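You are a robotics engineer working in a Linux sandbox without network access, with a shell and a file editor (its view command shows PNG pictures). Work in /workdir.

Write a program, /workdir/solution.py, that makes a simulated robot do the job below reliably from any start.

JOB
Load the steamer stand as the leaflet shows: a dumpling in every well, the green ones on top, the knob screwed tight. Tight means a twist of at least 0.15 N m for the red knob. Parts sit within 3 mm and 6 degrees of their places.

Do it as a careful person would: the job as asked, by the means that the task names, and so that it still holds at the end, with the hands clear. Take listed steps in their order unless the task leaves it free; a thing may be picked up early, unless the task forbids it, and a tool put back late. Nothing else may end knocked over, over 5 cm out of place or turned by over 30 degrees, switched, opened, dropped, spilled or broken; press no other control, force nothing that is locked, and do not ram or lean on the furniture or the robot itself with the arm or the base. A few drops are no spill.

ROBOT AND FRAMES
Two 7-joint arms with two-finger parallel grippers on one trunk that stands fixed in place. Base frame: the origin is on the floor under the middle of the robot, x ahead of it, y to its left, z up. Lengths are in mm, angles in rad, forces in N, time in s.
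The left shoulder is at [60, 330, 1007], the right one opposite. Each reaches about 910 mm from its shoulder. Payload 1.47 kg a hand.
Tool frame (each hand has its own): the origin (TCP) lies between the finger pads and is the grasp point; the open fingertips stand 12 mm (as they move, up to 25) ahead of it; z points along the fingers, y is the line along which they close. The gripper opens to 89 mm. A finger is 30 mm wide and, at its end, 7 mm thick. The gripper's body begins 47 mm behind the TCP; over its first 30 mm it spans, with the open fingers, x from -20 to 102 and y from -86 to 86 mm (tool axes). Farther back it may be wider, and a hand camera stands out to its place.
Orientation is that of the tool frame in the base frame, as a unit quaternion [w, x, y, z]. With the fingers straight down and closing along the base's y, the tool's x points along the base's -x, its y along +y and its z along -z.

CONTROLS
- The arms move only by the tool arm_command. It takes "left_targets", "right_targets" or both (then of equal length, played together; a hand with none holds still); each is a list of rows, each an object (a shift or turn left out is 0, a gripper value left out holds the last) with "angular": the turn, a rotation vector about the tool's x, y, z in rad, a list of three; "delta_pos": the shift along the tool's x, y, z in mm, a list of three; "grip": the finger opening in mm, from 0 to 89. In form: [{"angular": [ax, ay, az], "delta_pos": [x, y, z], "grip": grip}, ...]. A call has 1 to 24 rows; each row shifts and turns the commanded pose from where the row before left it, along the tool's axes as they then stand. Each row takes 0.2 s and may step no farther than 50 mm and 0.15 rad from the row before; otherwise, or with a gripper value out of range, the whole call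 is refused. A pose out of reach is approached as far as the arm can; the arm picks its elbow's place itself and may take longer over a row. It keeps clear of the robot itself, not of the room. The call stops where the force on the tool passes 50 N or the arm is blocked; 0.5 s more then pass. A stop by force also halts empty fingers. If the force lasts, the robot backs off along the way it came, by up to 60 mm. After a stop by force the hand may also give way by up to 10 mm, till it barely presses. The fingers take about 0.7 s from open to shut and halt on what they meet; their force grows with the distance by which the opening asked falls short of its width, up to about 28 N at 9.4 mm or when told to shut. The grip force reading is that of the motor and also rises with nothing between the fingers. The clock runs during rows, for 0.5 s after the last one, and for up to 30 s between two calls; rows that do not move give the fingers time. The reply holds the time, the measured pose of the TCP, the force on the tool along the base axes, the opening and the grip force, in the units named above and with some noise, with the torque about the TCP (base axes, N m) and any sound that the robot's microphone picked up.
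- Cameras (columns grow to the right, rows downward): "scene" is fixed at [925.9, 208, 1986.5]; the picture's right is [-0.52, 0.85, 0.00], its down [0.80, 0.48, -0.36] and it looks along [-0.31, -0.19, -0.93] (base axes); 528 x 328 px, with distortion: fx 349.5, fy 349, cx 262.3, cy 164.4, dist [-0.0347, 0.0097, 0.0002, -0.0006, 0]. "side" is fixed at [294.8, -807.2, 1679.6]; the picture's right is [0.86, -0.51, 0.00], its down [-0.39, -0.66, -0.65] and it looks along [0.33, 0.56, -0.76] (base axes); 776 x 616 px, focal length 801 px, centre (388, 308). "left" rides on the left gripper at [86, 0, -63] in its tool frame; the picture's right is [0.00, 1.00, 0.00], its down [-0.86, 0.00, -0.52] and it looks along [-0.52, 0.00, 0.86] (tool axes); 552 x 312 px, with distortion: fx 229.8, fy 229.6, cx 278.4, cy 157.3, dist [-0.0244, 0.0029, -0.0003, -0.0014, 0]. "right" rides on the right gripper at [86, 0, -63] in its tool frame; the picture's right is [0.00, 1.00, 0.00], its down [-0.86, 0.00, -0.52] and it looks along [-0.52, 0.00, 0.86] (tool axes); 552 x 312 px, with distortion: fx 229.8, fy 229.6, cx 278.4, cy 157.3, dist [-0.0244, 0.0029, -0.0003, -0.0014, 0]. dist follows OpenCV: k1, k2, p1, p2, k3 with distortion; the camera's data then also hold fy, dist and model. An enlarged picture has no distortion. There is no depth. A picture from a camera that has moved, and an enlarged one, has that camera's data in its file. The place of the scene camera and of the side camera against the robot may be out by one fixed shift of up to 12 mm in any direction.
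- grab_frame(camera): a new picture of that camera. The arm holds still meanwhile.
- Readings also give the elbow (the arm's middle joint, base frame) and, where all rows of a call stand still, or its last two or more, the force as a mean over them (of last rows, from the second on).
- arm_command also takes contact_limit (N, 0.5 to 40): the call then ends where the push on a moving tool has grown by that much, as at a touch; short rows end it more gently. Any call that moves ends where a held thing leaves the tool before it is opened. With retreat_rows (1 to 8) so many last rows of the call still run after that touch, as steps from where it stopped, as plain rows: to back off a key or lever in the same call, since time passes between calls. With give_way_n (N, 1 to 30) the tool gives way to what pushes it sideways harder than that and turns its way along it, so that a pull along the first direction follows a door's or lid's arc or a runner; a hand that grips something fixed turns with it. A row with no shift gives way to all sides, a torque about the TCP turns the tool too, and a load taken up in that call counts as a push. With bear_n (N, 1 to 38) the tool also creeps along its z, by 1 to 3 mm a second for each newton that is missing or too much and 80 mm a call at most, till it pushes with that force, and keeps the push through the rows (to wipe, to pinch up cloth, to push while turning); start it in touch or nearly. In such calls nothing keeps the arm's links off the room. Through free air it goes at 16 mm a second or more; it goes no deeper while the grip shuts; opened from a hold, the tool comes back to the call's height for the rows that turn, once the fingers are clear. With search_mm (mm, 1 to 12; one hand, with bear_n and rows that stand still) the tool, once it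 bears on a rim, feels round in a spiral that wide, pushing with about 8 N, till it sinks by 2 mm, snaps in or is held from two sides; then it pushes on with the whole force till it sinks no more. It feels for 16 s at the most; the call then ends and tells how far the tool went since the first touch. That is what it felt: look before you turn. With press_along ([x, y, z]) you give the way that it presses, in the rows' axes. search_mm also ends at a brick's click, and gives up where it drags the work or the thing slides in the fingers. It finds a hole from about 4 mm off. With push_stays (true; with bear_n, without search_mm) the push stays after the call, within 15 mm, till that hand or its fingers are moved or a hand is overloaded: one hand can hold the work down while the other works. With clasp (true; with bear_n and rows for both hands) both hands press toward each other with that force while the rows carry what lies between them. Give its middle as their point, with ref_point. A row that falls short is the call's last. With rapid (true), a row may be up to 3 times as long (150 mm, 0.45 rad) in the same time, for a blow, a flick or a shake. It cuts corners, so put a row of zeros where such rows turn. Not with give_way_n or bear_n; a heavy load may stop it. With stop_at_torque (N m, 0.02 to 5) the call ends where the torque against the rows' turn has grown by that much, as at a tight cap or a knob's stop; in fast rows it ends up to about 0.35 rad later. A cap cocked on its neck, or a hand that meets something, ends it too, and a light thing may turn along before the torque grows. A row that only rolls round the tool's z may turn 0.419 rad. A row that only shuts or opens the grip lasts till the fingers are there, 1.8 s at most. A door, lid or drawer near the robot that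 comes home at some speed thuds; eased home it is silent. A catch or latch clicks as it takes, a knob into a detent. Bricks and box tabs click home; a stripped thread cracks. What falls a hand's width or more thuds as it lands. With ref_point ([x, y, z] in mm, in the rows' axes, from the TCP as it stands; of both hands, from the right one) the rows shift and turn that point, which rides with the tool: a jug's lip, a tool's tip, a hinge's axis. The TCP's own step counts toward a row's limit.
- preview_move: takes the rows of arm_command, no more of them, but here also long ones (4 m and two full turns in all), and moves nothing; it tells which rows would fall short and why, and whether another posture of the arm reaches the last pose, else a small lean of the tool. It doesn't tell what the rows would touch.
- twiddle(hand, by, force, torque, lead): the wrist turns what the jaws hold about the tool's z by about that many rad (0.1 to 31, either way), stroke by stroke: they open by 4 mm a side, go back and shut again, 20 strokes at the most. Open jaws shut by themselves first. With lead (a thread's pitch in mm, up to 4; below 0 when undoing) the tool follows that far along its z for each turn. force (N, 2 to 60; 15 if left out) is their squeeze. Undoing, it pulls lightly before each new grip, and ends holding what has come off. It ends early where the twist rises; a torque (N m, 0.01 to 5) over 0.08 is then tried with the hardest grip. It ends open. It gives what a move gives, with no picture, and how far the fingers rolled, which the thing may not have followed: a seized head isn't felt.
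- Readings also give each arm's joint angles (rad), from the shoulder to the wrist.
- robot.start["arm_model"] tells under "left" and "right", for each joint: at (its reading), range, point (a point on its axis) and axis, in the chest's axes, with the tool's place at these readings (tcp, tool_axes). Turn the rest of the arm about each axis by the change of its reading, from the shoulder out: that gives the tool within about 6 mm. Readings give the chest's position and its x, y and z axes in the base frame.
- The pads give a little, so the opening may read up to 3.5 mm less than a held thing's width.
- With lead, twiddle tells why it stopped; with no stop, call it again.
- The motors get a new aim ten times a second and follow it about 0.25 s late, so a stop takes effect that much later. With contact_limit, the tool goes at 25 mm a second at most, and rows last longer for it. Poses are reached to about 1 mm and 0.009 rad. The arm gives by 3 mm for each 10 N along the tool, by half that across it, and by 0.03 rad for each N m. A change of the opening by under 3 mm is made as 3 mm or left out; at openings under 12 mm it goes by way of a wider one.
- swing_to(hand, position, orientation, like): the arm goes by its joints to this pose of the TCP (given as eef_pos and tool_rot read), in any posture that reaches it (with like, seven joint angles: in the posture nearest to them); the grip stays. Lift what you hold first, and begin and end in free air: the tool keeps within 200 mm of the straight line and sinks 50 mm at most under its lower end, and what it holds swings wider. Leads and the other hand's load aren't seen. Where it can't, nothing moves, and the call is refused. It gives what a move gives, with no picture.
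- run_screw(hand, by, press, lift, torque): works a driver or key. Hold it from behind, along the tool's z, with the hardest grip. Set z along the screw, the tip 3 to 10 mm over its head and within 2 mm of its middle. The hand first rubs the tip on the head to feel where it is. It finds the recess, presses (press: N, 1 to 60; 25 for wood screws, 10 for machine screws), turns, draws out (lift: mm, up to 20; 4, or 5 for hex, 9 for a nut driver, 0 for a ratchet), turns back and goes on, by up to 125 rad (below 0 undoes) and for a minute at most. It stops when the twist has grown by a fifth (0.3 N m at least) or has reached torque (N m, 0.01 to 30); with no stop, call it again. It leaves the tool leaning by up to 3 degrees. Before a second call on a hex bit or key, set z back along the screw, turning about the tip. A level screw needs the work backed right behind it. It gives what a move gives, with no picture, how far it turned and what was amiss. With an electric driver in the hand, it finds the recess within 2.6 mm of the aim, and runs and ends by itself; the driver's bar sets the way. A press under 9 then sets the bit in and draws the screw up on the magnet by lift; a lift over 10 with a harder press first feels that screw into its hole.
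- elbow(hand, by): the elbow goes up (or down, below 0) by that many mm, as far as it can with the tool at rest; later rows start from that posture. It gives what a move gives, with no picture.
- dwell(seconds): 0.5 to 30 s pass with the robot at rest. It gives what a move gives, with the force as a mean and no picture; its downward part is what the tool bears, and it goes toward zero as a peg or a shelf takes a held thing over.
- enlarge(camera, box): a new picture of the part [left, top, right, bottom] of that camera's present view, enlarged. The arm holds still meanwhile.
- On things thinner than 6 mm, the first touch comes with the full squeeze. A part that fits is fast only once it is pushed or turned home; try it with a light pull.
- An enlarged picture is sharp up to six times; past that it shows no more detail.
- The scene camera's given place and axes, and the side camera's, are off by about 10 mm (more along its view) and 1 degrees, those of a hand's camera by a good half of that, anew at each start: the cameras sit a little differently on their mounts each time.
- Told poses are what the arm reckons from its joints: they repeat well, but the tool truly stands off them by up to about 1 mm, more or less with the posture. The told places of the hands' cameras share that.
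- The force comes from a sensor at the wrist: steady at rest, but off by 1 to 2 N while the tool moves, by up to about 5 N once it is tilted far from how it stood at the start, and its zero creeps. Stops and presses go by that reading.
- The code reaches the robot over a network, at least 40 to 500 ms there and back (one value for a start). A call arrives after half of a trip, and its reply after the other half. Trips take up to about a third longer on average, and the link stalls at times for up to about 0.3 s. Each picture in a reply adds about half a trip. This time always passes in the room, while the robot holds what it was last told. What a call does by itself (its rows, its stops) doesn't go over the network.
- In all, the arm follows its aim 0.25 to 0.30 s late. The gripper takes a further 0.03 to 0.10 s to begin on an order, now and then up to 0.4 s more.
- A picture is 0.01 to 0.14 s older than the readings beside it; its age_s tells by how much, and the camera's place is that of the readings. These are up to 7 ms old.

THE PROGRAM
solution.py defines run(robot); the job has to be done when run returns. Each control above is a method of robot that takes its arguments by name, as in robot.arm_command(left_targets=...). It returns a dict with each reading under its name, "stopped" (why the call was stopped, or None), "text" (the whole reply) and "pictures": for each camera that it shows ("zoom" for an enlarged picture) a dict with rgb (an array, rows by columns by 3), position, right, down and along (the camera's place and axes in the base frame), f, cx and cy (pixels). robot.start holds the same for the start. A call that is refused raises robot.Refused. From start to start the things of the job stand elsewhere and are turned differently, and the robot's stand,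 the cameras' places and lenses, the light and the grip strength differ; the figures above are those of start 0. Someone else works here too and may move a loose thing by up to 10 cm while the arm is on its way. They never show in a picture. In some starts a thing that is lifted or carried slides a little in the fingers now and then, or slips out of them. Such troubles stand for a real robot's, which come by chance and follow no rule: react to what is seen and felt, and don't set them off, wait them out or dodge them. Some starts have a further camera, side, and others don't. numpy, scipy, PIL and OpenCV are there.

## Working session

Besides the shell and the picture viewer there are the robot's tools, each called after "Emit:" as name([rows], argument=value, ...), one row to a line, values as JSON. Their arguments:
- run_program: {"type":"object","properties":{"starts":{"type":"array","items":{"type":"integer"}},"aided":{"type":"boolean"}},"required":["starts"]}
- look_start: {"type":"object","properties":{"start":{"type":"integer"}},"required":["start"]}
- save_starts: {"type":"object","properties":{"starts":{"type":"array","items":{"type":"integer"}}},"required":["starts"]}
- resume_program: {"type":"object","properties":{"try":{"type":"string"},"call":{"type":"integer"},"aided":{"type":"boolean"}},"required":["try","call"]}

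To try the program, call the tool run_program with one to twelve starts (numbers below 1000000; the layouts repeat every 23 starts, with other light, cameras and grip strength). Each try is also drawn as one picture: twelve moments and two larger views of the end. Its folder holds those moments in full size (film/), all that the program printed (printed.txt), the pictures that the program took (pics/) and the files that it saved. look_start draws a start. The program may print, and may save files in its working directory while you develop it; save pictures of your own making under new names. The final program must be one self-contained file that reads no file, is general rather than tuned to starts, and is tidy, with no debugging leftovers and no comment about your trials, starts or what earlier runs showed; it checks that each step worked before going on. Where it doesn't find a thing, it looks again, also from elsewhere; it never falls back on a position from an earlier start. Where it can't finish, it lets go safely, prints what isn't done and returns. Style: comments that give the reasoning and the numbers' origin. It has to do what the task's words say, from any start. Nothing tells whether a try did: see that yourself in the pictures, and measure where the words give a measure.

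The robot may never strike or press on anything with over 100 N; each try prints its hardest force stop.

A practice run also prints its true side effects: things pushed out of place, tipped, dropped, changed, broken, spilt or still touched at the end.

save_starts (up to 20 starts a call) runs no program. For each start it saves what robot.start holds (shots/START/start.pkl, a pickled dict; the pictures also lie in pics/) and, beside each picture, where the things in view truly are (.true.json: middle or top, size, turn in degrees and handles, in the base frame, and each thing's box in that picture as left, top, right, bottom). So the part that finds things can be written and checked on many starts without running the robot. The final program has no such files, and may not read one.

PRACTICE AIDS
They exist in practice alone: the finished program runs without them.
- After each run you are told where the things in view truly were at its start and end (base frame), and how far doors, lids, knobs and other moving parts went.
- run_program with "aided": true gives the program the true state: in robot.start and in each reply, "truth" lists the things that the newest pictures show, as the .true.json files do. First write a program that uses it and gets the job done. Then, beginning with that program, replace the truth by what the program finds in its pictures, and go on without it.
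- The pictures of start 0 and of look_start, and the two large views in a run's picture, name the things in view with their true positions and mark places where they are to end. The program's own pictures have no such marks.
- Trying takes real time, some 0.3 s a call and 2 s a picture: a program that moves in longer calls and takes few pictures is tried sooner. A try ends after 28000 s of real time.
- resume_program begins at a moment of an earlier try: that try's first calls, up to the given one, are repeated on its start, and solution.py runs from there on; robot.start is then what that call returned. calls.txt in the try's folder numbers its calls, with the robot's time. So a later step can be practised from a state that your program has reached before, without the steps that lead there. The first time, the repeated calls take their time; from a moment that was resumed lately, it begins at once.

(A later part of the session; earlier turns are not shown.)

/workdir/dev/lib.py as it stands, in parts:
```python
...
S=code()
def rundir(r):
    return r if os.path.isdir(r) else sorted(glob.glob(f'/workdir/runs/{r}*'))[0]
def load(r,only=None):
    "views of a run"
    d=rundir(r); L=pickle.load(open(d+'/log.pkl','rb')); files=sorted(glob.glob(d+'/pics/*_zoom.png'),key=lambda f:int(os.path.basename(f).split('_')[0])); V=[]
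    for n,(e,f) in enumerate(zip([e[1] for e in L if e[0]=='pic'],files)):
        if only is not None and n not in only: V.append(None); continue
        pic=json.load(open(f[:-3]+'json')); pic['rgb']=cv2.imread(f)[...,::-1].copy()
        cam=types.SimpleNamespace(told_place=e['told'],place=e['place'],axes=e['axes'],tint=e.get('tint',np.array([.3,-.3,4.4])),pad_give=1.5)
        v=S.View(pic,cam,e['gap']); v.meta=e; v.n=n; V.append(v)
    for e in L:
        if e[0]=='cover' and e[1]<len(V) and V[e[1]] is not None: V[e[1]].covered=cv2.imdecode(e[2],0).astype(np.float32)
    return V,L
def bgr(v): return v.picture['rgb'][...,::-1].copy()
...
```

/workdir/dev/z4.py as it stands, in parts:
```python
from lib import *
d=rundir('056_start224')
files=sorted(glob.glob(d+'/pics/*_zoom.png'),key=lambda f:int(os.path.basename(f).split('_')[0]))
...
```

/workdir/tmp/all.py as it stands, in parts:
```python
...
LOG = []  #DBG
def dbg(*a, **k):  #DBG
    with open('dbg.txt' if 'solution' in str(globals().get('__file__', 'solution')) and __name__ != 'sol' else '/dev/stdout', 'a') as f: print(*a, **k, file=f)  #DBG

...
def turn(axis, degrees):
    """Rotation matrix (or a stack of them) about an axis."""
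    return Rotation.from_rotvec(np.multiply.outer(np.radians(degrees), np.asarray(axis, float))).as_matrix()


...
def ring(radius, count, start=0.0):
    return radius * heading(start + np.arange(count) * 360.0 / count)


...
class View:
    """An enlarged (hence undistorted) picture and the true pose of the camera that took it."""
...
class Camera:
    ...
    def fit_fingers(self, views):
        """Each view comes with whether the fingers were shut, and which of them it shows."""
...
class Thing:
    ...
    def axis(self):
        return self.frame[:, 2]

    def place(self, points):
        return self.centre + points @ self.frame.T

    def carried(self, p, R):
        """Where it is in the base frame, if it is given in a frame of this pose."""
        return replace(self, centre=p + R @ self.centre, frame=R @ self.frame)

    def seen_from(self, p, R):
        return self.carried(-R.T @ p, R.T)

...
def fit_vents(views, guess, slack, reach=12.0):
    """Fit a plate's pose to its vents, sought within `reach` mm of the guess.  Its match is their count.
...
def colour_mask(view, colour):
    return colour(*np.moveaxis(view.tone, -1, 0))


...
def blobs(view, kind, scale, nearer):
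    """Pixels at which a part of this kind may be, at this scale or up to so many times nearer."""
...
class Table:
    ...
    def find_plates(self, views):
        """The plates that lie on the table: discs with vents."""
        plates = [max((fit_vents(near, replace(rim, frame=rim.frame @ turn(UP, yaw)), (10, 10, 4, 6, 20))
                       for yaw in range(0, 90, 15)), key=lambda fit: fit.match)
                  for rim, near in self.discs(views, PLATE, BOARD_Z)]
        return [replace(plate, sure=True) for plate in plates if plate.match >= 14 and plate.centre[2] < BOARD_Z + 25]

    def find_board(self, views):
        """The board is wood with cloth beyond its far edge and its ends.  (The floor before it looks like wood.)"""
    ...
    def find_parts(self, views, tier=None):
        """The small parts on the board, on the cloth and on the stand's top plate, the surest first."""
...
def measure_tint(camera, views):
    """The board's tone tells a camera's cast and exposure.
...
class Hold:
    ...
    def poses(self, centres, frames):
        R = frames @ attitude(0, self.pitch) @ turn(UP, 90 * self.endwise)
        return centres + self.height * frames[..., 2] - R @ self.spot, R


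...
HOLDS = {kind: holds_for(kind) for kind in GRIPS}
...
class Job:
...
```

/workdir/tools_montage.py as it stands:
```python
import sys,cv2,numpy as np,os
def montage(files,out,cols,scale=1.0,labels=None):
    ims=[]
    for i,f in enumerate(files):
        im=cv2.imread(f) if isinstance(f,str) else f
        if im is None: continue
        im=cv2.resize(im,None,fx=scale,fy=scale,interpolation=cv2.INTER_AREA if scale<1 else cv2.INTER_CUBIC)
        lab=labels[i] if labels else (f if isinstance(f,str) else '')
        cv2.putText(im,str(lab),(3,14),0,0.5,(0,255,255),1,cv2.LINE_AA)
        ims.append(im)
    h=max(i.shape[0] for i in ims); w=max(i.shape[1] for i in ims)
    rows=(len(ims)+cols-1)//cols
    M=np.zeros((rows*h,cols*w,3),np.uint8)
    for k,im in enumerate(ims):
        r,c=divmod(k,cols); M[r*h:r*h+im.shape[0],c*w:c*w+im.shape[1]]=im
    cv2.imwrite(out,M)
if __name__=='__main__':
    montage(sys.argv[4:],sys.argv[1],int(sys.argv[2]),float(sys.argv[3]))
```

View /workdir/tmp/m1.png

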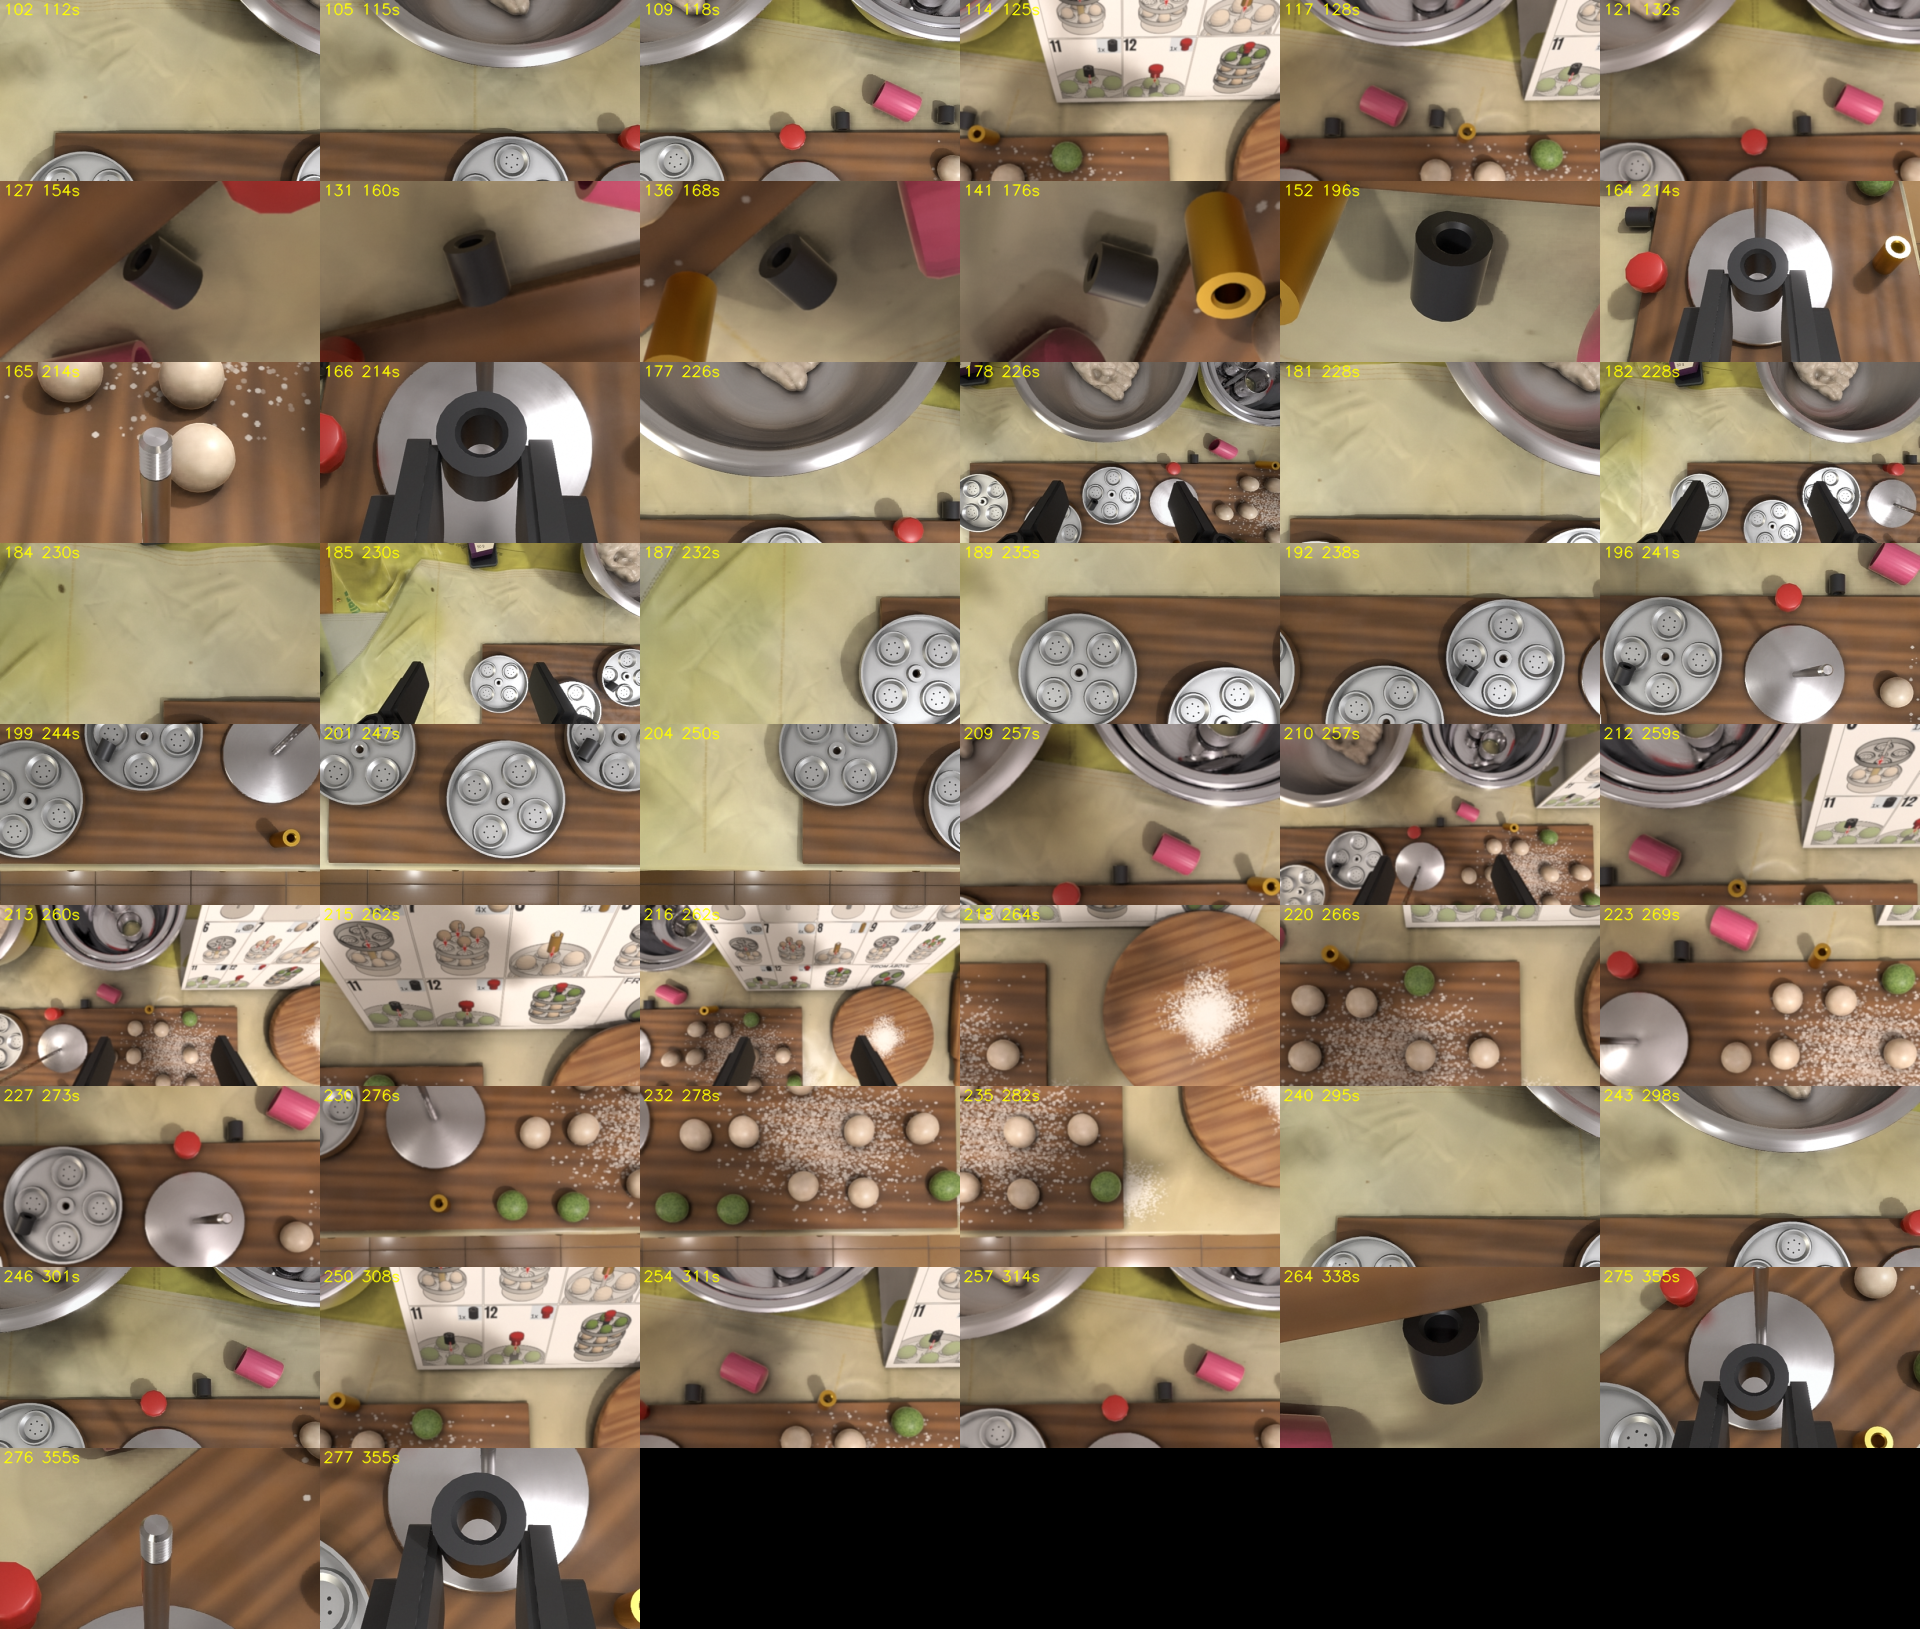

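```bash
cd /workdir && ls dev | tr '\n' ' '; echo; cat dev/build.py; for f in dev/hook*.py; do echo "== $f"; cat $f; done; cat runs/056_start232/pics/192_zoom.json; ls runs/056_start232/pics | head -40 | tr '\n' ' '; sed -n 138,152p runs/056_start232/calls.txt
```

```text
ba.py base.py build.py c1.py c2.py col.py d1.py d2.py d3.py d4.py d5.py d6.py e1.py e2.py e20.py e21.py e22.py e3.py e30.py e31.py e32.py e4.py e5.py e6.py e7.py e8.py e9.py ed.py f1.py f2.py f3.py fits.py g1.py g2.py g3.py g4.py g5.py h1.py h2.py h3.py h4.py hook1.py hook2.py i1.py i2.py i3.py i4.py i5.py i6.py i7.py i8.py insp.py k1.py k2.py kin.py lay.py lib.py m1.py map.py map2.py pl.py pol.py prof.py prof2.py prof3.py r1.py r2.py r3.py r4.py r5.py resume.py s1.py show.py stop2.py stop3.py t1.py t2.py t3.py t4.py t5.py t6.py t7.py t8.py t9.py v0.py w1.py w2.py y1.py z1.py z2.py z3.py z4.py z5.py z6.py 
import glob,sys,re
src=''.join(open(f).read() for f in sorted(glob.glob('/workdir/src/*.py')))
if 'final' in sys.argv:
    src=''.join(l for l in src.splitlines(True) if not l.rstrip().endswith('#DBG'))
for a in sys.argv[1:]:
    if a.endswith('.py'): src+=open(a).read()
open('/workdir/solution.py','w').write(src.rstrip()+'\n'); compile(src,'s','exec'); print(len(src.splitlines()),'lines')
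== dev/hook1.py

_screw, _check = Job.screw, Job.check_seat
def _s(self, arm):
    _screw(self, arm); arm.way_out = np.r_[arm.p[:2], 1025]
def _c(self, views=()):
    dbg('check', len(views), self.plan.arm.at, self.plan.arm.at_R[:, 2])
    if views: raise Trouble("test interruption")
    return _check(self, views)
Job.screw, Job.check_seat = _s, _c
== dev/hook2.py

_recover, _follow = Job.recover, Arm.follow
def _f(self, *a, **k):
    try: return _follow(self, *a, **k)
    finally: dbg('      at', self.name, self.at, self.joints)
def _r(self):
    Job.recover = _recover
    reply = self.robot.dwell(seconds=0.5)
    for arm in self.arms: arm.read(reply); arm.p, arm.R, arm.way_out, arm.opening = arm.at, arm.at_R, None, arm.gap
    Arm.follow = _f
    self.make_way(self.arms[1]); dbg('free', self.arms[1].at, self.arms[1].joints, self.arms[1].jammed)
    raise Failure("probe ends")
Job.recover = _r
{"position": [572.9, 236.7, 1107.6], "right": [0.0042, -1.0, 0.0007], "down": [-1.0, -0.0042, 0.0021], "along": [-0.0021, -0.0007, -1.0], "f": 453.2, "cx": 275.8, "cy": 236.1, "age_s": 0.035}000_left.json 000_left.png 000_right.json 000_right.png 000_scene.json 000_scene.png 000_side.json 000_side.png 012_zoom.json 012_zoom.png 014_zoom.json 014_zoom.png 015_zoom.json 015_zoom.png 018_zoom.json 018_zoom.png 023_zoom.json 023_zoom.png 025_zoom.json 025_zoom.png 026_zoom.json 026_zoom.png 029_zoom.json 029_zoom.png 034_zoom.json 034_zoom.png 035_zoom.json 035_zoom.png 037_zoom.json 037_zoom.png 038_zoom.json 038_zoom.png 040_zoom.json 040_zoom.png 041_zoom.json 041_zoom.png 044_zoom.json 044_zoom.png 046_zoom.json 046_zoom.png 138 213.5 s enlarge
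139 213.6 s enlarge
140 213.8 s enlarge
141 214.7 s arm_command
142 215.4 s arm_command
143 216.5 s dwell
144 217.6 s dwell
145 218.7 s arm_command
146 219.6 s elbow
147 220.8 s arm_command
148 222.3 s arm_command
149 225.7 s arm_command
150 225.8 s enlarge
151 225.9 s enlarge
152 228.0 s arm_command
```

Emit:
save_starts(starts=[224,232])

```text
shots/224: start.pkl, pics/000_scene.true.json, pics/000_right.true.json, pics/000_left.true.json, pics/000_side.true.json
shots/232: start.pkl, pics/000_scene.true.json, pics/000_right.true.json, pics/000_left.true.json, pics/000_side.true.json
```

```bash
cd /workdir && cat > dev/fin.py <<'EOF'
"views of a run of the final build (no log): cameras recalibrated from its pictures; needs shots/START"
from lib import *
def final_run(r):
    d=rundir(r); start=int(d.split('start')[-1]); st=pickle.load(open(f'/workdir/shots/{start}/start.pkl','rb'))
    j=S.Job(types.SimpleNamespace(start=st))
    files=sorted(glob.glob(d+'/pics/*_zoom.png'),key=lambda f:int(os.path.basename(f).split('_')[0]))
    N=[int(os.path.basename(f).split('_')[0]) for f in files]
    def pic(n):
        f=files[N.index(n)]; p=json.load(open(f[:-3]+'json')); p['rgb']=cv2.imread(f)[...,::-1].copy(); return p
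    for a in j.arms:
        a.camera.told_place=a.at_R.T@(np.array(st['pictures'][a.name]['position'])-a.at)
    i=0; wide=[]
    for a in j.arms:
        while pic(N[i])['f']>300:
            s,l,rr=[S.View(pic(n),a.camera,g) for n,g in zip(N[i:i+3],(0,89,89))]; i+=3
            q=a.camera.fit_fingers([(s,True,-1),(s,True,1),(l,False,-1),(rr,False,1)])
        wide.append(S.View(pic(N[i]),a.camera,89)); i+=1; S.measure_tint(a.camera,wide[-1:])
    j.table.find_board(wide)
    def view(n,hand,gap=89):
        v=S.View(pic(n),j.arms[hand].camera,gap); v.n=n; return v
    return j,view,N
EOF
cat > dev/n1.py <<'EOF'
from fin import *
j,view,N=final_run('056_start232')
V=[view(n,0) for n in N if 177<=n<=204]+[view(n,1) for n in N if 209<=n<=235]
Z=[v for v in V if v.f>300]; W=[v for v in V if v.f<300]
for a in j.arms: S.measure_tint(a.camera,[v for v in Z if v.camera is a.camera and v.C[0]>500])
j.table.find_board(Z+W)
P=j.table.find_plates(Z); print([(p.centre.round(),p.match) for p in P])
S.LOG.clear(); F=j.table.find_parts(Z)
for e in S.LOG:
    if e[0]=='cand' and e[1].startswith('short'): print(e)
print([(t.kind.name,t.centre.round(),round(t.match,2)) for t in F if t.kind is S.SHORT])
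ims=[]
for v in Z:
    if v.n in (192,196,199,201,227):
        im=bgr(v); m=S.colour_mask(v,S.is_black); im2=im.copy(); im2[m]=(0,0,255)
        for uv in S.blobs(v,S.SHORT,1.35,1): cv2.circle(im2,tuple(int(x) for x in uv),3,(0,255,0),-1)
        ims+=[im,im2]
montage(ims,'tmp/m1.png',4,1,['']*len(ims))
EOF
python3 dev/n1.py
```

```text
[(array([599., 155., 778.]), np.int64(94)), (array([580., 486., 778.]), np.int64(69)), (array([515., 303., 778.]), np.int64(41))]
('cand', 'short spacer', array([576.73, 200.45, 777.96]), array([ 0.82, -0.48,  0.31]), np.float64(0.9644428526804423), np.float64(0.9170506912442397), 192)
('cand', 'short spacer', array([694.88, -64.17, 769.24]), array([ 0.99, -0.04, -0.13]), np.float64(0.6898340652184053), np.float64(0.6820276497695853), 196)
('cand', 'short spacer', array([577.3 , 205.  , 779.93]), array([ 0.78, -0.5 ,  0.38]), np.float64(0.7183092139423368), np.float64(0.7695852534562212), 196)
('cand', 'short spacer', array([577.83, 204.04, 780.  ]), array([0., 0., 1.]), np.float64(0.3988494915264569), np.float64(0.7297921478060047), 199)
('cand', 'short spacer', array([578.03, 207.75, 778.83]), array([0.77, 0.56, 0.32]), np.float64(0.49660120862588464), np.float64(0.6497695852534562), 201)
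('cand', 'short spacer', array([695.31, -62.94, 769.04]), array([-0.02, -1.  , -0.02]), np.float64(0.605815562997206), np.float64(0.6774193548387096), 209)
('cand', 'short spacer', array([694.91, -64.99, 768.71]), array([ 1.  ,  0.02, -0.09]), np.float64(0.7585880173952373), np.float64(0.8387096774193549), 223)
('cand', 'short spacer', array([694.34, -64.67, 769.27]), array([ 0.99, -0.04, -0.12]), np.float64(0.6689076531603755), np.float64(0.6405529953917051), 227)
('cand', 'short spacer', array([577.2 , 205.17, 778.65]), array([ 0.75, -0.53,  0.4 ]), np.float64(0.6642587902706757), np.float64(0.8248847926267281), 227)
[('short spacer', array([695., -65., 769.]), np.float64(0.76)), ('short spacer', array([577., 200., 778.]), np.float64(0.72))]
```

View /workdir/tmp/m1.png

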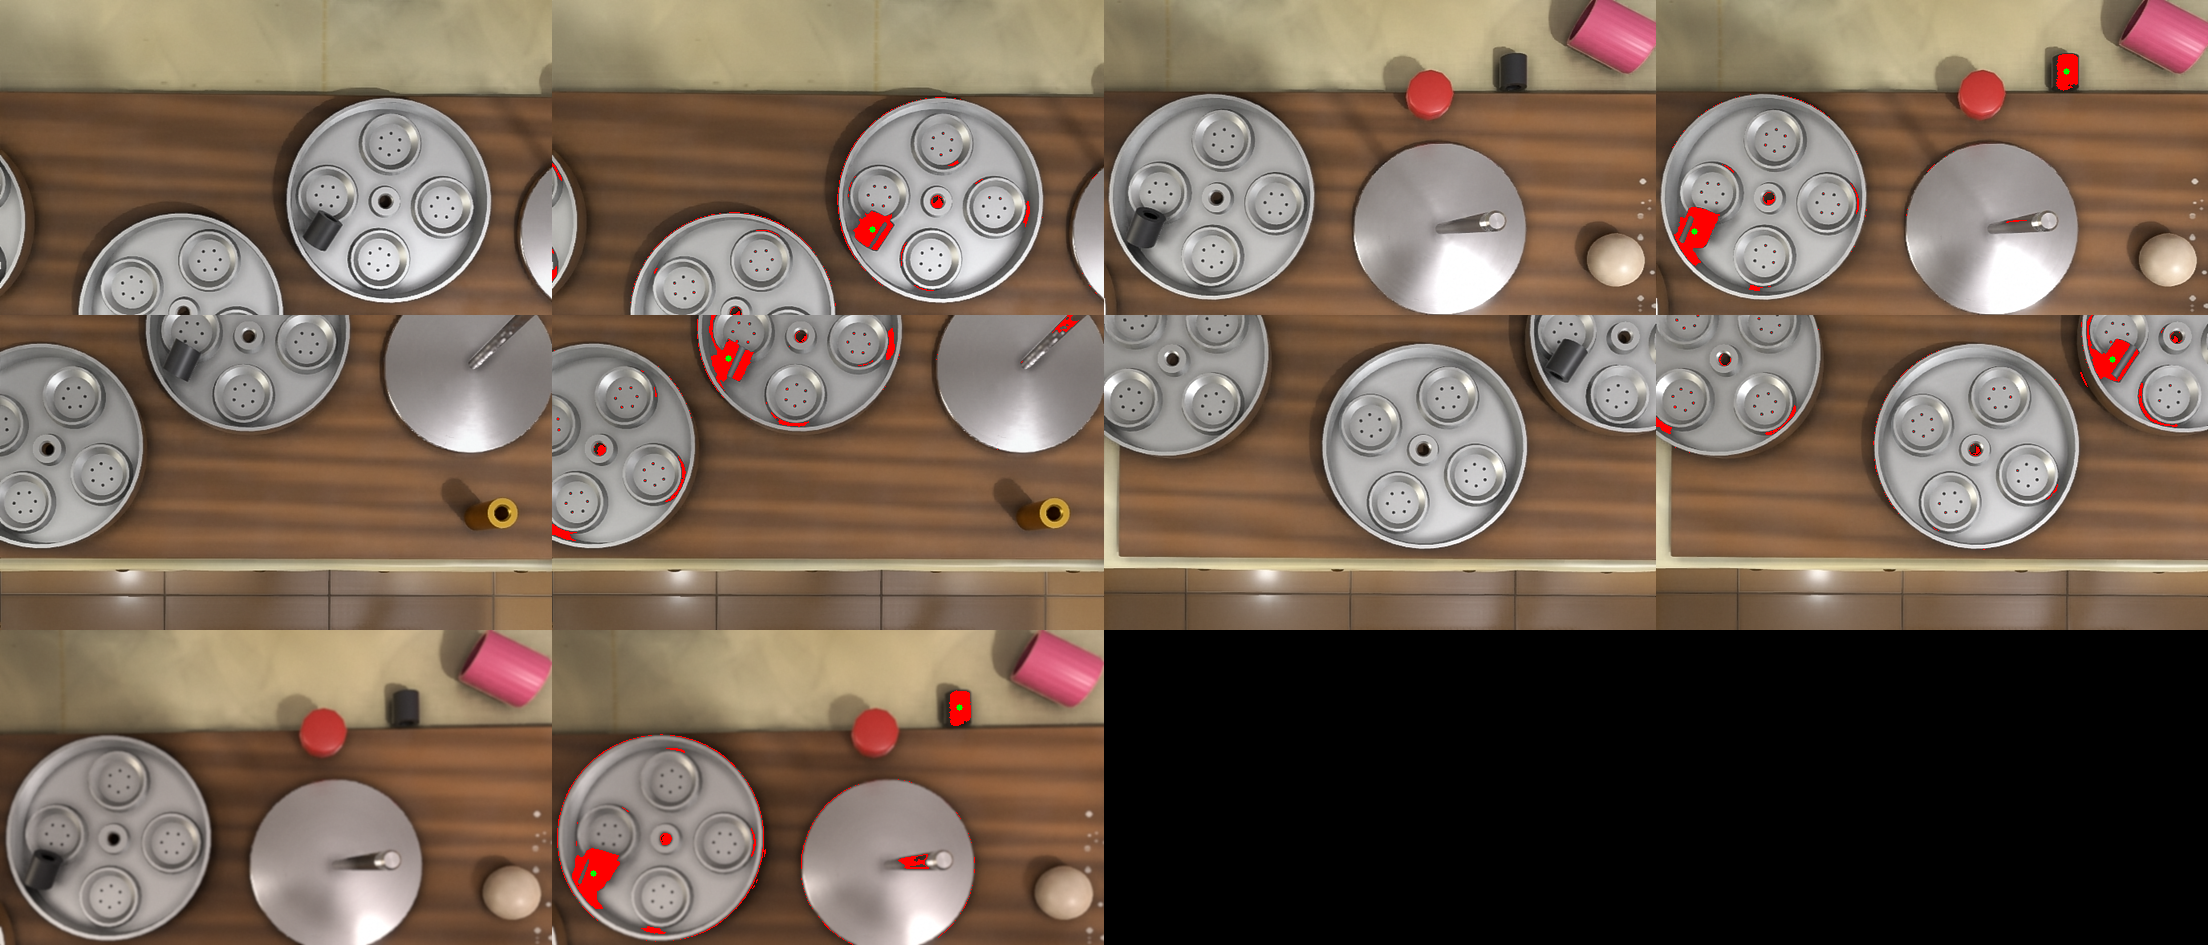

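```bash
cd /workdir && cat > dev/n2.py <<'EOF'
from fin import *
j,view,N=final_run('056_start224')
np.set_printoptions(precision=1,suppress=True)
for n,h in (156,1),(162,1),(482,0),(612,0):
    v=view(n,h,6); cam=v.camera; R=v.A@cam.axes.T; p=v.C-R@cam.place
    hold=S.HOLDS[S.PLATE][0]; pl=S.Thing(S.PLATE,np.zeros(3),np.eye(3)); q,Q=hold.poses(pl.centre,S.turn(S.UP,45)); held=pl.seen_from(q,Q)
    print(n,'nominal',held.centre,held.axis)
    for droop in 0,8,16,24,32:
        T=S.turn((1,0,0),droop); piv=np.array([0,0,20.]); g=S.replace(held,centre=piv+T@(held.centre-piv),frame=T@held.frame).carried(p,R)
        f=S.fit_vents([v],g,(5,3,8,8,8),16); f2=S.fit_vents([v],f,(5,3,8,8,8),8); k=f2.seen_from(p,R)
        rim=k.place(S.ring(72,360)+S.UP*8.5); print('  ',droop,f.match,f2.match,k.centre,np.degrees(np.arcsin(k.axis[:2])),'rim top at',rim[np.argmin(np.hypot(rim[:,0],rim[:,1]))])
EOF
python3 dev/n2.py; python3 - <<'EOF'
import glob,re,numpy as np
rows=[]
for f in sorted(glob.glob('/workdir/runs/0[3-5]*/dbg.txt')):
    for l in open(f):
        m=re.match(r'.*held \[(.*?)\] moved \[(.*?)\] turn \[(.*?)\] (\S+) (\S+)',l)
        if m:
            c,mv,t=[np.array(x.split(),float) for x in m.groups()[:3]]
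            if abs(c[1])>50 and abs(t[0])>1.5: rows.append([*c,*mv,abs(t[0]),t[1],float(m[4]),float(m[5])])
A=np.array(rows); np.set_printoptions(precision=1,suppress=True); print(len(A)); print(np.percentile(A,[0,1,5,25,50,75,95,99,100],axis=0)); print(A[np.argsort(-A[:,6])[:15]])
EOF
```

```text
156 nominal [-0.  72.  21.1] [ 0.  0. -1.]
   0 23 24 [ 0.3 69.  29.6] [-0.4  6.4] rim top at [-0.6 -1.6 13.1]
   8 24 24 [ 0.3 69.  29.6] [-0.4  6.4] rim top at [-0.6 -1.6 13.1]
   16 12 24 [ 0.3 69.  29.6] [-0.4  6.4] rim top at [-0.6 -1.6 13.2]
   24 0 0 [ 0.  65.3 50.3] [-0. 24.] rim top at [ 0.   3.  13.3]
   32 0 0 [ 0.  60.5 59.1] [-0. 32.] rim top at [ 0.   3.9 13.8]
162 nominal [-0.  72.  21.1] [ 0.  0. -1.]
   0 23 24 [ 0.3 69.  29.9] [-0.4  6.7] rim top at [-0.6 -1.6 13.1]
   8 24 24 [ 0.3 69.  29.9] [-0.4  6.7] rim top at [-0.6 -1.6 13.1]
   16 12 24 [ 0.3 69.  29.9] [-0.4  6.7] rim top at [-0.6 -1.6 13.1]
   24 0 0 [ 0.  65.3 50.3] [-0. 24.] rim top at [ 0.   3.  13.3]
   32 0 0 [ 0.  60.5 59.1] [-0. 32.] rim top at [ 0.   3.9 13.8]
482 nominal [-0.  72.  21.1] [ 0.  0. -1.]
   0 4 4 [-3.7 65.6 26.5] [ 7.3 -4.4] rim top at [ 0.8 -6.7 24. ]
   8 12 24 [-0.  65.6 47.7] [ 0.  15.9] rim top at [ 0.  -1.3 19.8]
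   16 24 24 [-0.  65.6 47.7] [ 0.  15.9] rim top at [ 0.  -1.3 19.8]
   24 24 24 [-0.  65.6 47.7] [ 0.  15.9] rim top at [ 0.  -1.3 19.8]
   32 9 24 [-0.  65.6 47.7] [ 0.  15.9] rim top at [ 0.  -1.3 19.8]
612 nominal [-0.  72.  21.1] [ 0.  0. -1.]
   0 0 0 [ 0.  72.  21.1] [ 0. -0.] rim top at [ 0.   0.  12.6]
   8 12 24 [-0.1 65.  49.6] [ 0.1 17.4] rim top at [-0.1 -1.2 20. ]
   16 24 24 [-0.1 65.  49.6] [ 0.1 17.4] rim top at [-0.1 -1.2 20. ]
   24 24 24 [-0.1 65.  49.6] [ 0.1 17.4] rim top at [-0.1 -1.2 20. ]
   32 10 24 [-0.1 65.  49.6] [ 0.1 17.4] rim top at [-0.1 -1.2 20. ]
233
[[ -0.8 -69.5  23.1  -1.1  -4.2  -6.4   2.6  -1.3  11.    5.5]
 [ -0.6 -69.3  27.8  -0.9  -4.    5.7   4.9  -0.9  12.    5.5]
 [ -0.4 -69.2  28.2  -0.6  -3.5   6.1   5.5  -0.5  21.    5.8]
 [ -0.1  68.5  28.8  -0.1  -2.9   6.6   5.9  -0.1  23.    5.9]
 [  0.1  68.9  29.2   0.2  -2.6   7.    6.1   0.   24.    6. ]
 [  0.3  69.1  29.8   0.5  -1.9   7.6   6.5   0.1  24.    6. ]
 [  0.6  69.4  32.4   0.9   3.   10.2   7.6   0.3  24.    6.1]
 [  0.7  69.5  38.    1.2   3.3  15.    8.5   1.   24.    6.1]
 [  0.9  69.7  40.7   1.6   3.9  16.9   9.6   1.2  24.    6.1]]
[[  0.4  67.9  39.5   0.   -4.   16.9   9.6   0.1  12.    5.6]
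 [  0.2  67.8  38.4   0.2  -4.2  16.9   9.5   0.1  12.    5.5]
 [  0.   68.1  36.9   0.1  -4.2  15.    8.7  -0.3  11.    5.7]
 [ -0.5 -69.1  31.6  -0.2   2.3   9.7   8.1   0.   21.    6.1]
 [  0.2  69.1  31.1   0.5  -3.    9.5   7.8   0.1  23.    6.1]
 [ -0.2  68.5  35.8   0.3  -3.6  13.9   7.8   0.   12.    5.5]
 [ -0.   68.7  37.2  -0.1  -3.   14.9   7.7  -0.3  12.    5.5]
 [ -0.1  69.1  31.1   0.4  -2.8   8.8   7.7  -0.1  23.    6. ]
 [ -0.1  68.9  31.4   0.3  -2.9   9.3   7.7   0.2  21.    6. ]
 [ -0.   68.5  31.1  -0.4  -3.    9.1   7.7   0.2  23.    6.1]
 [  0.6  68.5  35.2   0.3  -3.   13.2   7.7  -0.1  12.    5.6]
 [ -0.3  68.7  34.2  -0.4  -3.4  12.3   7.7  -0.1  16.    5.9]
 [ -0.4  68.6  35.5  -0.4  -2.8  13.1   7.6   0.1  16.    5.8]
 [  0.1  68.5  35.5   0.4  -3.3  13.5   7.4  -0.1  12.    5.5]
 [  0.3  68.9  30.4  -0.1  -3.2   8.8   7.3   0.1  21.    5.9]]
```

```bash
cd /workdir && python3 - <<'EOF'
import glob,re,numpy as np
rows={}
for f in sorted(glob.glob('/workdir/runs/0[3-5]*/dbg.txt')):
    for l in open(f):
        m=re.match(r'.*held \[(.*?)\] moved \[(.*?)\] turn \[(.*?)\] (\S+) (\S+)',l)
        if m:
            c,mv,t=[np.array(x.split(),float) for x in m.groups()[:3]]
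            if abs(c[1])<50: rows.setdefault('spacer' if float(m[5])<25 else 'knob' if float(m[5])<32.5 else 'dump',[]).append([mv[0],mv[2],t[1],float(m[4]),float(m[5]),int(f.split('/')[-2][:3]),int(f.split('start')[1].split('/')[0])])
np.set_printoptions(precision=2,suppress=True,linewidth=150)
for k,r in rows.items():
    A=np.array(r); print(k,len(A)); print(np.percentile(A[:,:5],[0,1,50,99,100],axis=0)); print(A[np.argsort(-np.hypot(A[:,0],A[:,1]))[:9]]); print(A[np.argsort(A[:,3])[:5]])
EOF
cat runs/04[0-9]*/printed.txt runs/05[0-9]*/printed.txt | grep -E "^Step" | sed -E 's/Step [0-9]+: //' | sort | uniq -c | sort -rn; grep -h slipped runs/0[3-5]*/printed.txt | grep -oE "^Step [0-9]+" | sort | uniq -c | sort -k3 -n | awk '{printf "%s:%s ",$3,$1}'
```

```text
spacer 299
[[ -1.36  -4.74 -11.82   0.51  18.2 ]
 [ -1.18  -2.82  -8.17   0.59  18.3 ]
 [ -0.13   0.27   0.07   0.92  19.5 ]
 [  2.65   1.97   3.82   1.    20.1 ]
 [  3.5    2.39   7.04   1.    20.1 ]]
[[ -0.91  -4.74  -7.07   0.72  18.5   31.     7.  ]
 [  2.64  -2.85  -4.09   0.72  20.1   38.   118.  ]
 [  2.42  -2.98  -4.02   0.84  19.2   49.   208.  ]
 [  3.5   -1.54   2.29   0.87  19.6   36.     2.  ]
 [  2.48  -2.82  -4.99   0.75  19.6   38.   135.  ]
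 [  2.62  -2.66  -4.29   0.78  18.8   38.   120.  ]
 [  2.5   -2.67  -5.08   0.86  19.5   33.     5.  ]
 [  2.26  -2.64  -4.83   0.9   18.3   31.    12.  ]
 [  2.56  -2.28  -4.38   0.8   20.    33.    13.  ]]
[[  1.37   2.35   1.6    0.51  18.5   34.     6.  ]
 [  1.82   1.97  -9.71   0.55  20.1   33.     5.  ]
 [  1.06   0.41  -2.53   0.57  19.2   41.   156.  ]
 [  2.1    0.34  -9.54   0.59  19.7   38.   132.  ]
 [  1.51   0.13  -2.63   0.65  19.6   33.    19.  ]]
dump 1171
[[-7.05 -6.04 -6.42  0.06 32.8 ]
 [-2.57 -2.42 -2.54  0.16 33.5 ]
 [ 0.32 -0.54 -0.11  0.75 34.8 ]
 [ 2.92  4.08  2.2   0.98 35.3 ]
 [ 6.81  6.75  3.56  1.   38.5 ]]
[[  6.81   6.53   1.55   0.23  33.7   41.   148.  ]
 [ -7.05  -5.65  -1.03   0.13  33.5   34.    21.  ]
 [ -6.82  -5.38  -0.31   0.07  33.7   34.     6.  ]
 [  6.71   5.42   1.39   0.11  33.6   36.     7.  ]
 [  5.51   6.17   1.89   0.2   33.6   36.     7.  ]
 [  6.19   5.28   1.22   0.17  33.8   41.   157.  ]
 [  4.45   6.75   1.3    0.16  34.    49.   213.  ]
 [  4.87   5.77   2.4    0.11  33.9   49.   205.  ]
 [  6.6    3.29  -3.01   0.51  34.6   36.    96.  ]]
[[ -3.17  -6.04  -0.94   0.06  34.3   35.   104.  ]
 [ -3.57  -3.72  -0.72   0.06  33.5   36.    19.  ]
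 [ -6.82  -5.38  -0.31   0.07  33.7   34.     6.  ]
 [  2.69   2.75   0.86   0.08  33.7   38.   120.  ]
 [  0.76   0.58   0.37   0.08  34.    41.   146.  ]]
knob 165
[[-2.49 -3.21 -6.    0.38 30.8 ]
 [-2.24 -1.7  -4.99  0.43 30.99]
 [ 0.03 -0.08  0.51  0.95 31.6 ]
 [ 1.17  4.02 10.85  1.   32.  ]
 [ 6.64  4.25 13.21  1.   32.1 ]]
[[  6.64  -3.21   4.21   0.67  32.    33.     0.  ]
 [ -2.1    4.25   7.87   0.64  31.2   31.    12.  ]
 [  0.54   4.05  13.21   0.39  31.6   41.   150.  ]
 [  0.4    4.     9.59   0.38  31.6   36.    21.  ]
 [ -0.76   3.51  -3.33   0.96  30.8   42.    21.  ]
 [  0.37   3.34  10.34   0.45  31.6   41.   150.  ]
 [ -0.     3.25  11.75   0.56  31.7   33.    13.  ]
 [ -2.13   1.51  -4.52   0.77  32.    48.   203.  ]
 [ -2.49   0.51  -5.83   0.82  31.7   38.   120.  ]]
[[  0.4    4.     9.59   0.38  31.6   36.    21.  ]
 [  0.54   4.05  13.21   0.39  31.6   41.   150.  ]
 [  0.37   3.34  10.34   0.45  31.6   41.   150.  ]
 [ -0.81   1.85   9.     0.53  31.5   36.     7.  ]
 [ -0.     3.25  11.75   0.56  31.7   33.    13.  ]]
     58 a part slipped out of the fingers.
     25 a pose was out of reach.
     22 the plate is not in the fingers as it should be.
     11 no short spacer is to be seen.
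      8 the fingers missed the wheat dumpling.
      7 a wheat dumpling is not where it was.
      6 the fingers met something on the way to the plate.
      4 the wheat dumpling is not in the fingers as it should be.
      3 the fingers missed the short spacer.
      3 the fingers missed the long spacer.
      3 the fingers missed the green dumpling.
      2 test interruption.
      2 a short spacer is not where it was.
      2 a green dumpling is not where it was.
      1 the wheat dumpling may not sit in the middle of its well.
      1 the short spacer is not on the rod.
      1 the short spacer does not go over the rod.
      1 the plate does not go over the rod.
      1 the knob is not in the fingers as it should be.
      1 the knob does not go over the rod.
      1 the green dumpling is not in the fingers as it should be.
1:3 2:1 3:11 4:5 5:4 6:10 7:4 8:5 9:4 10:5 11:1 12:3 13:1 14:8 15:7 16:6 17:6 18:5 20:3 
```

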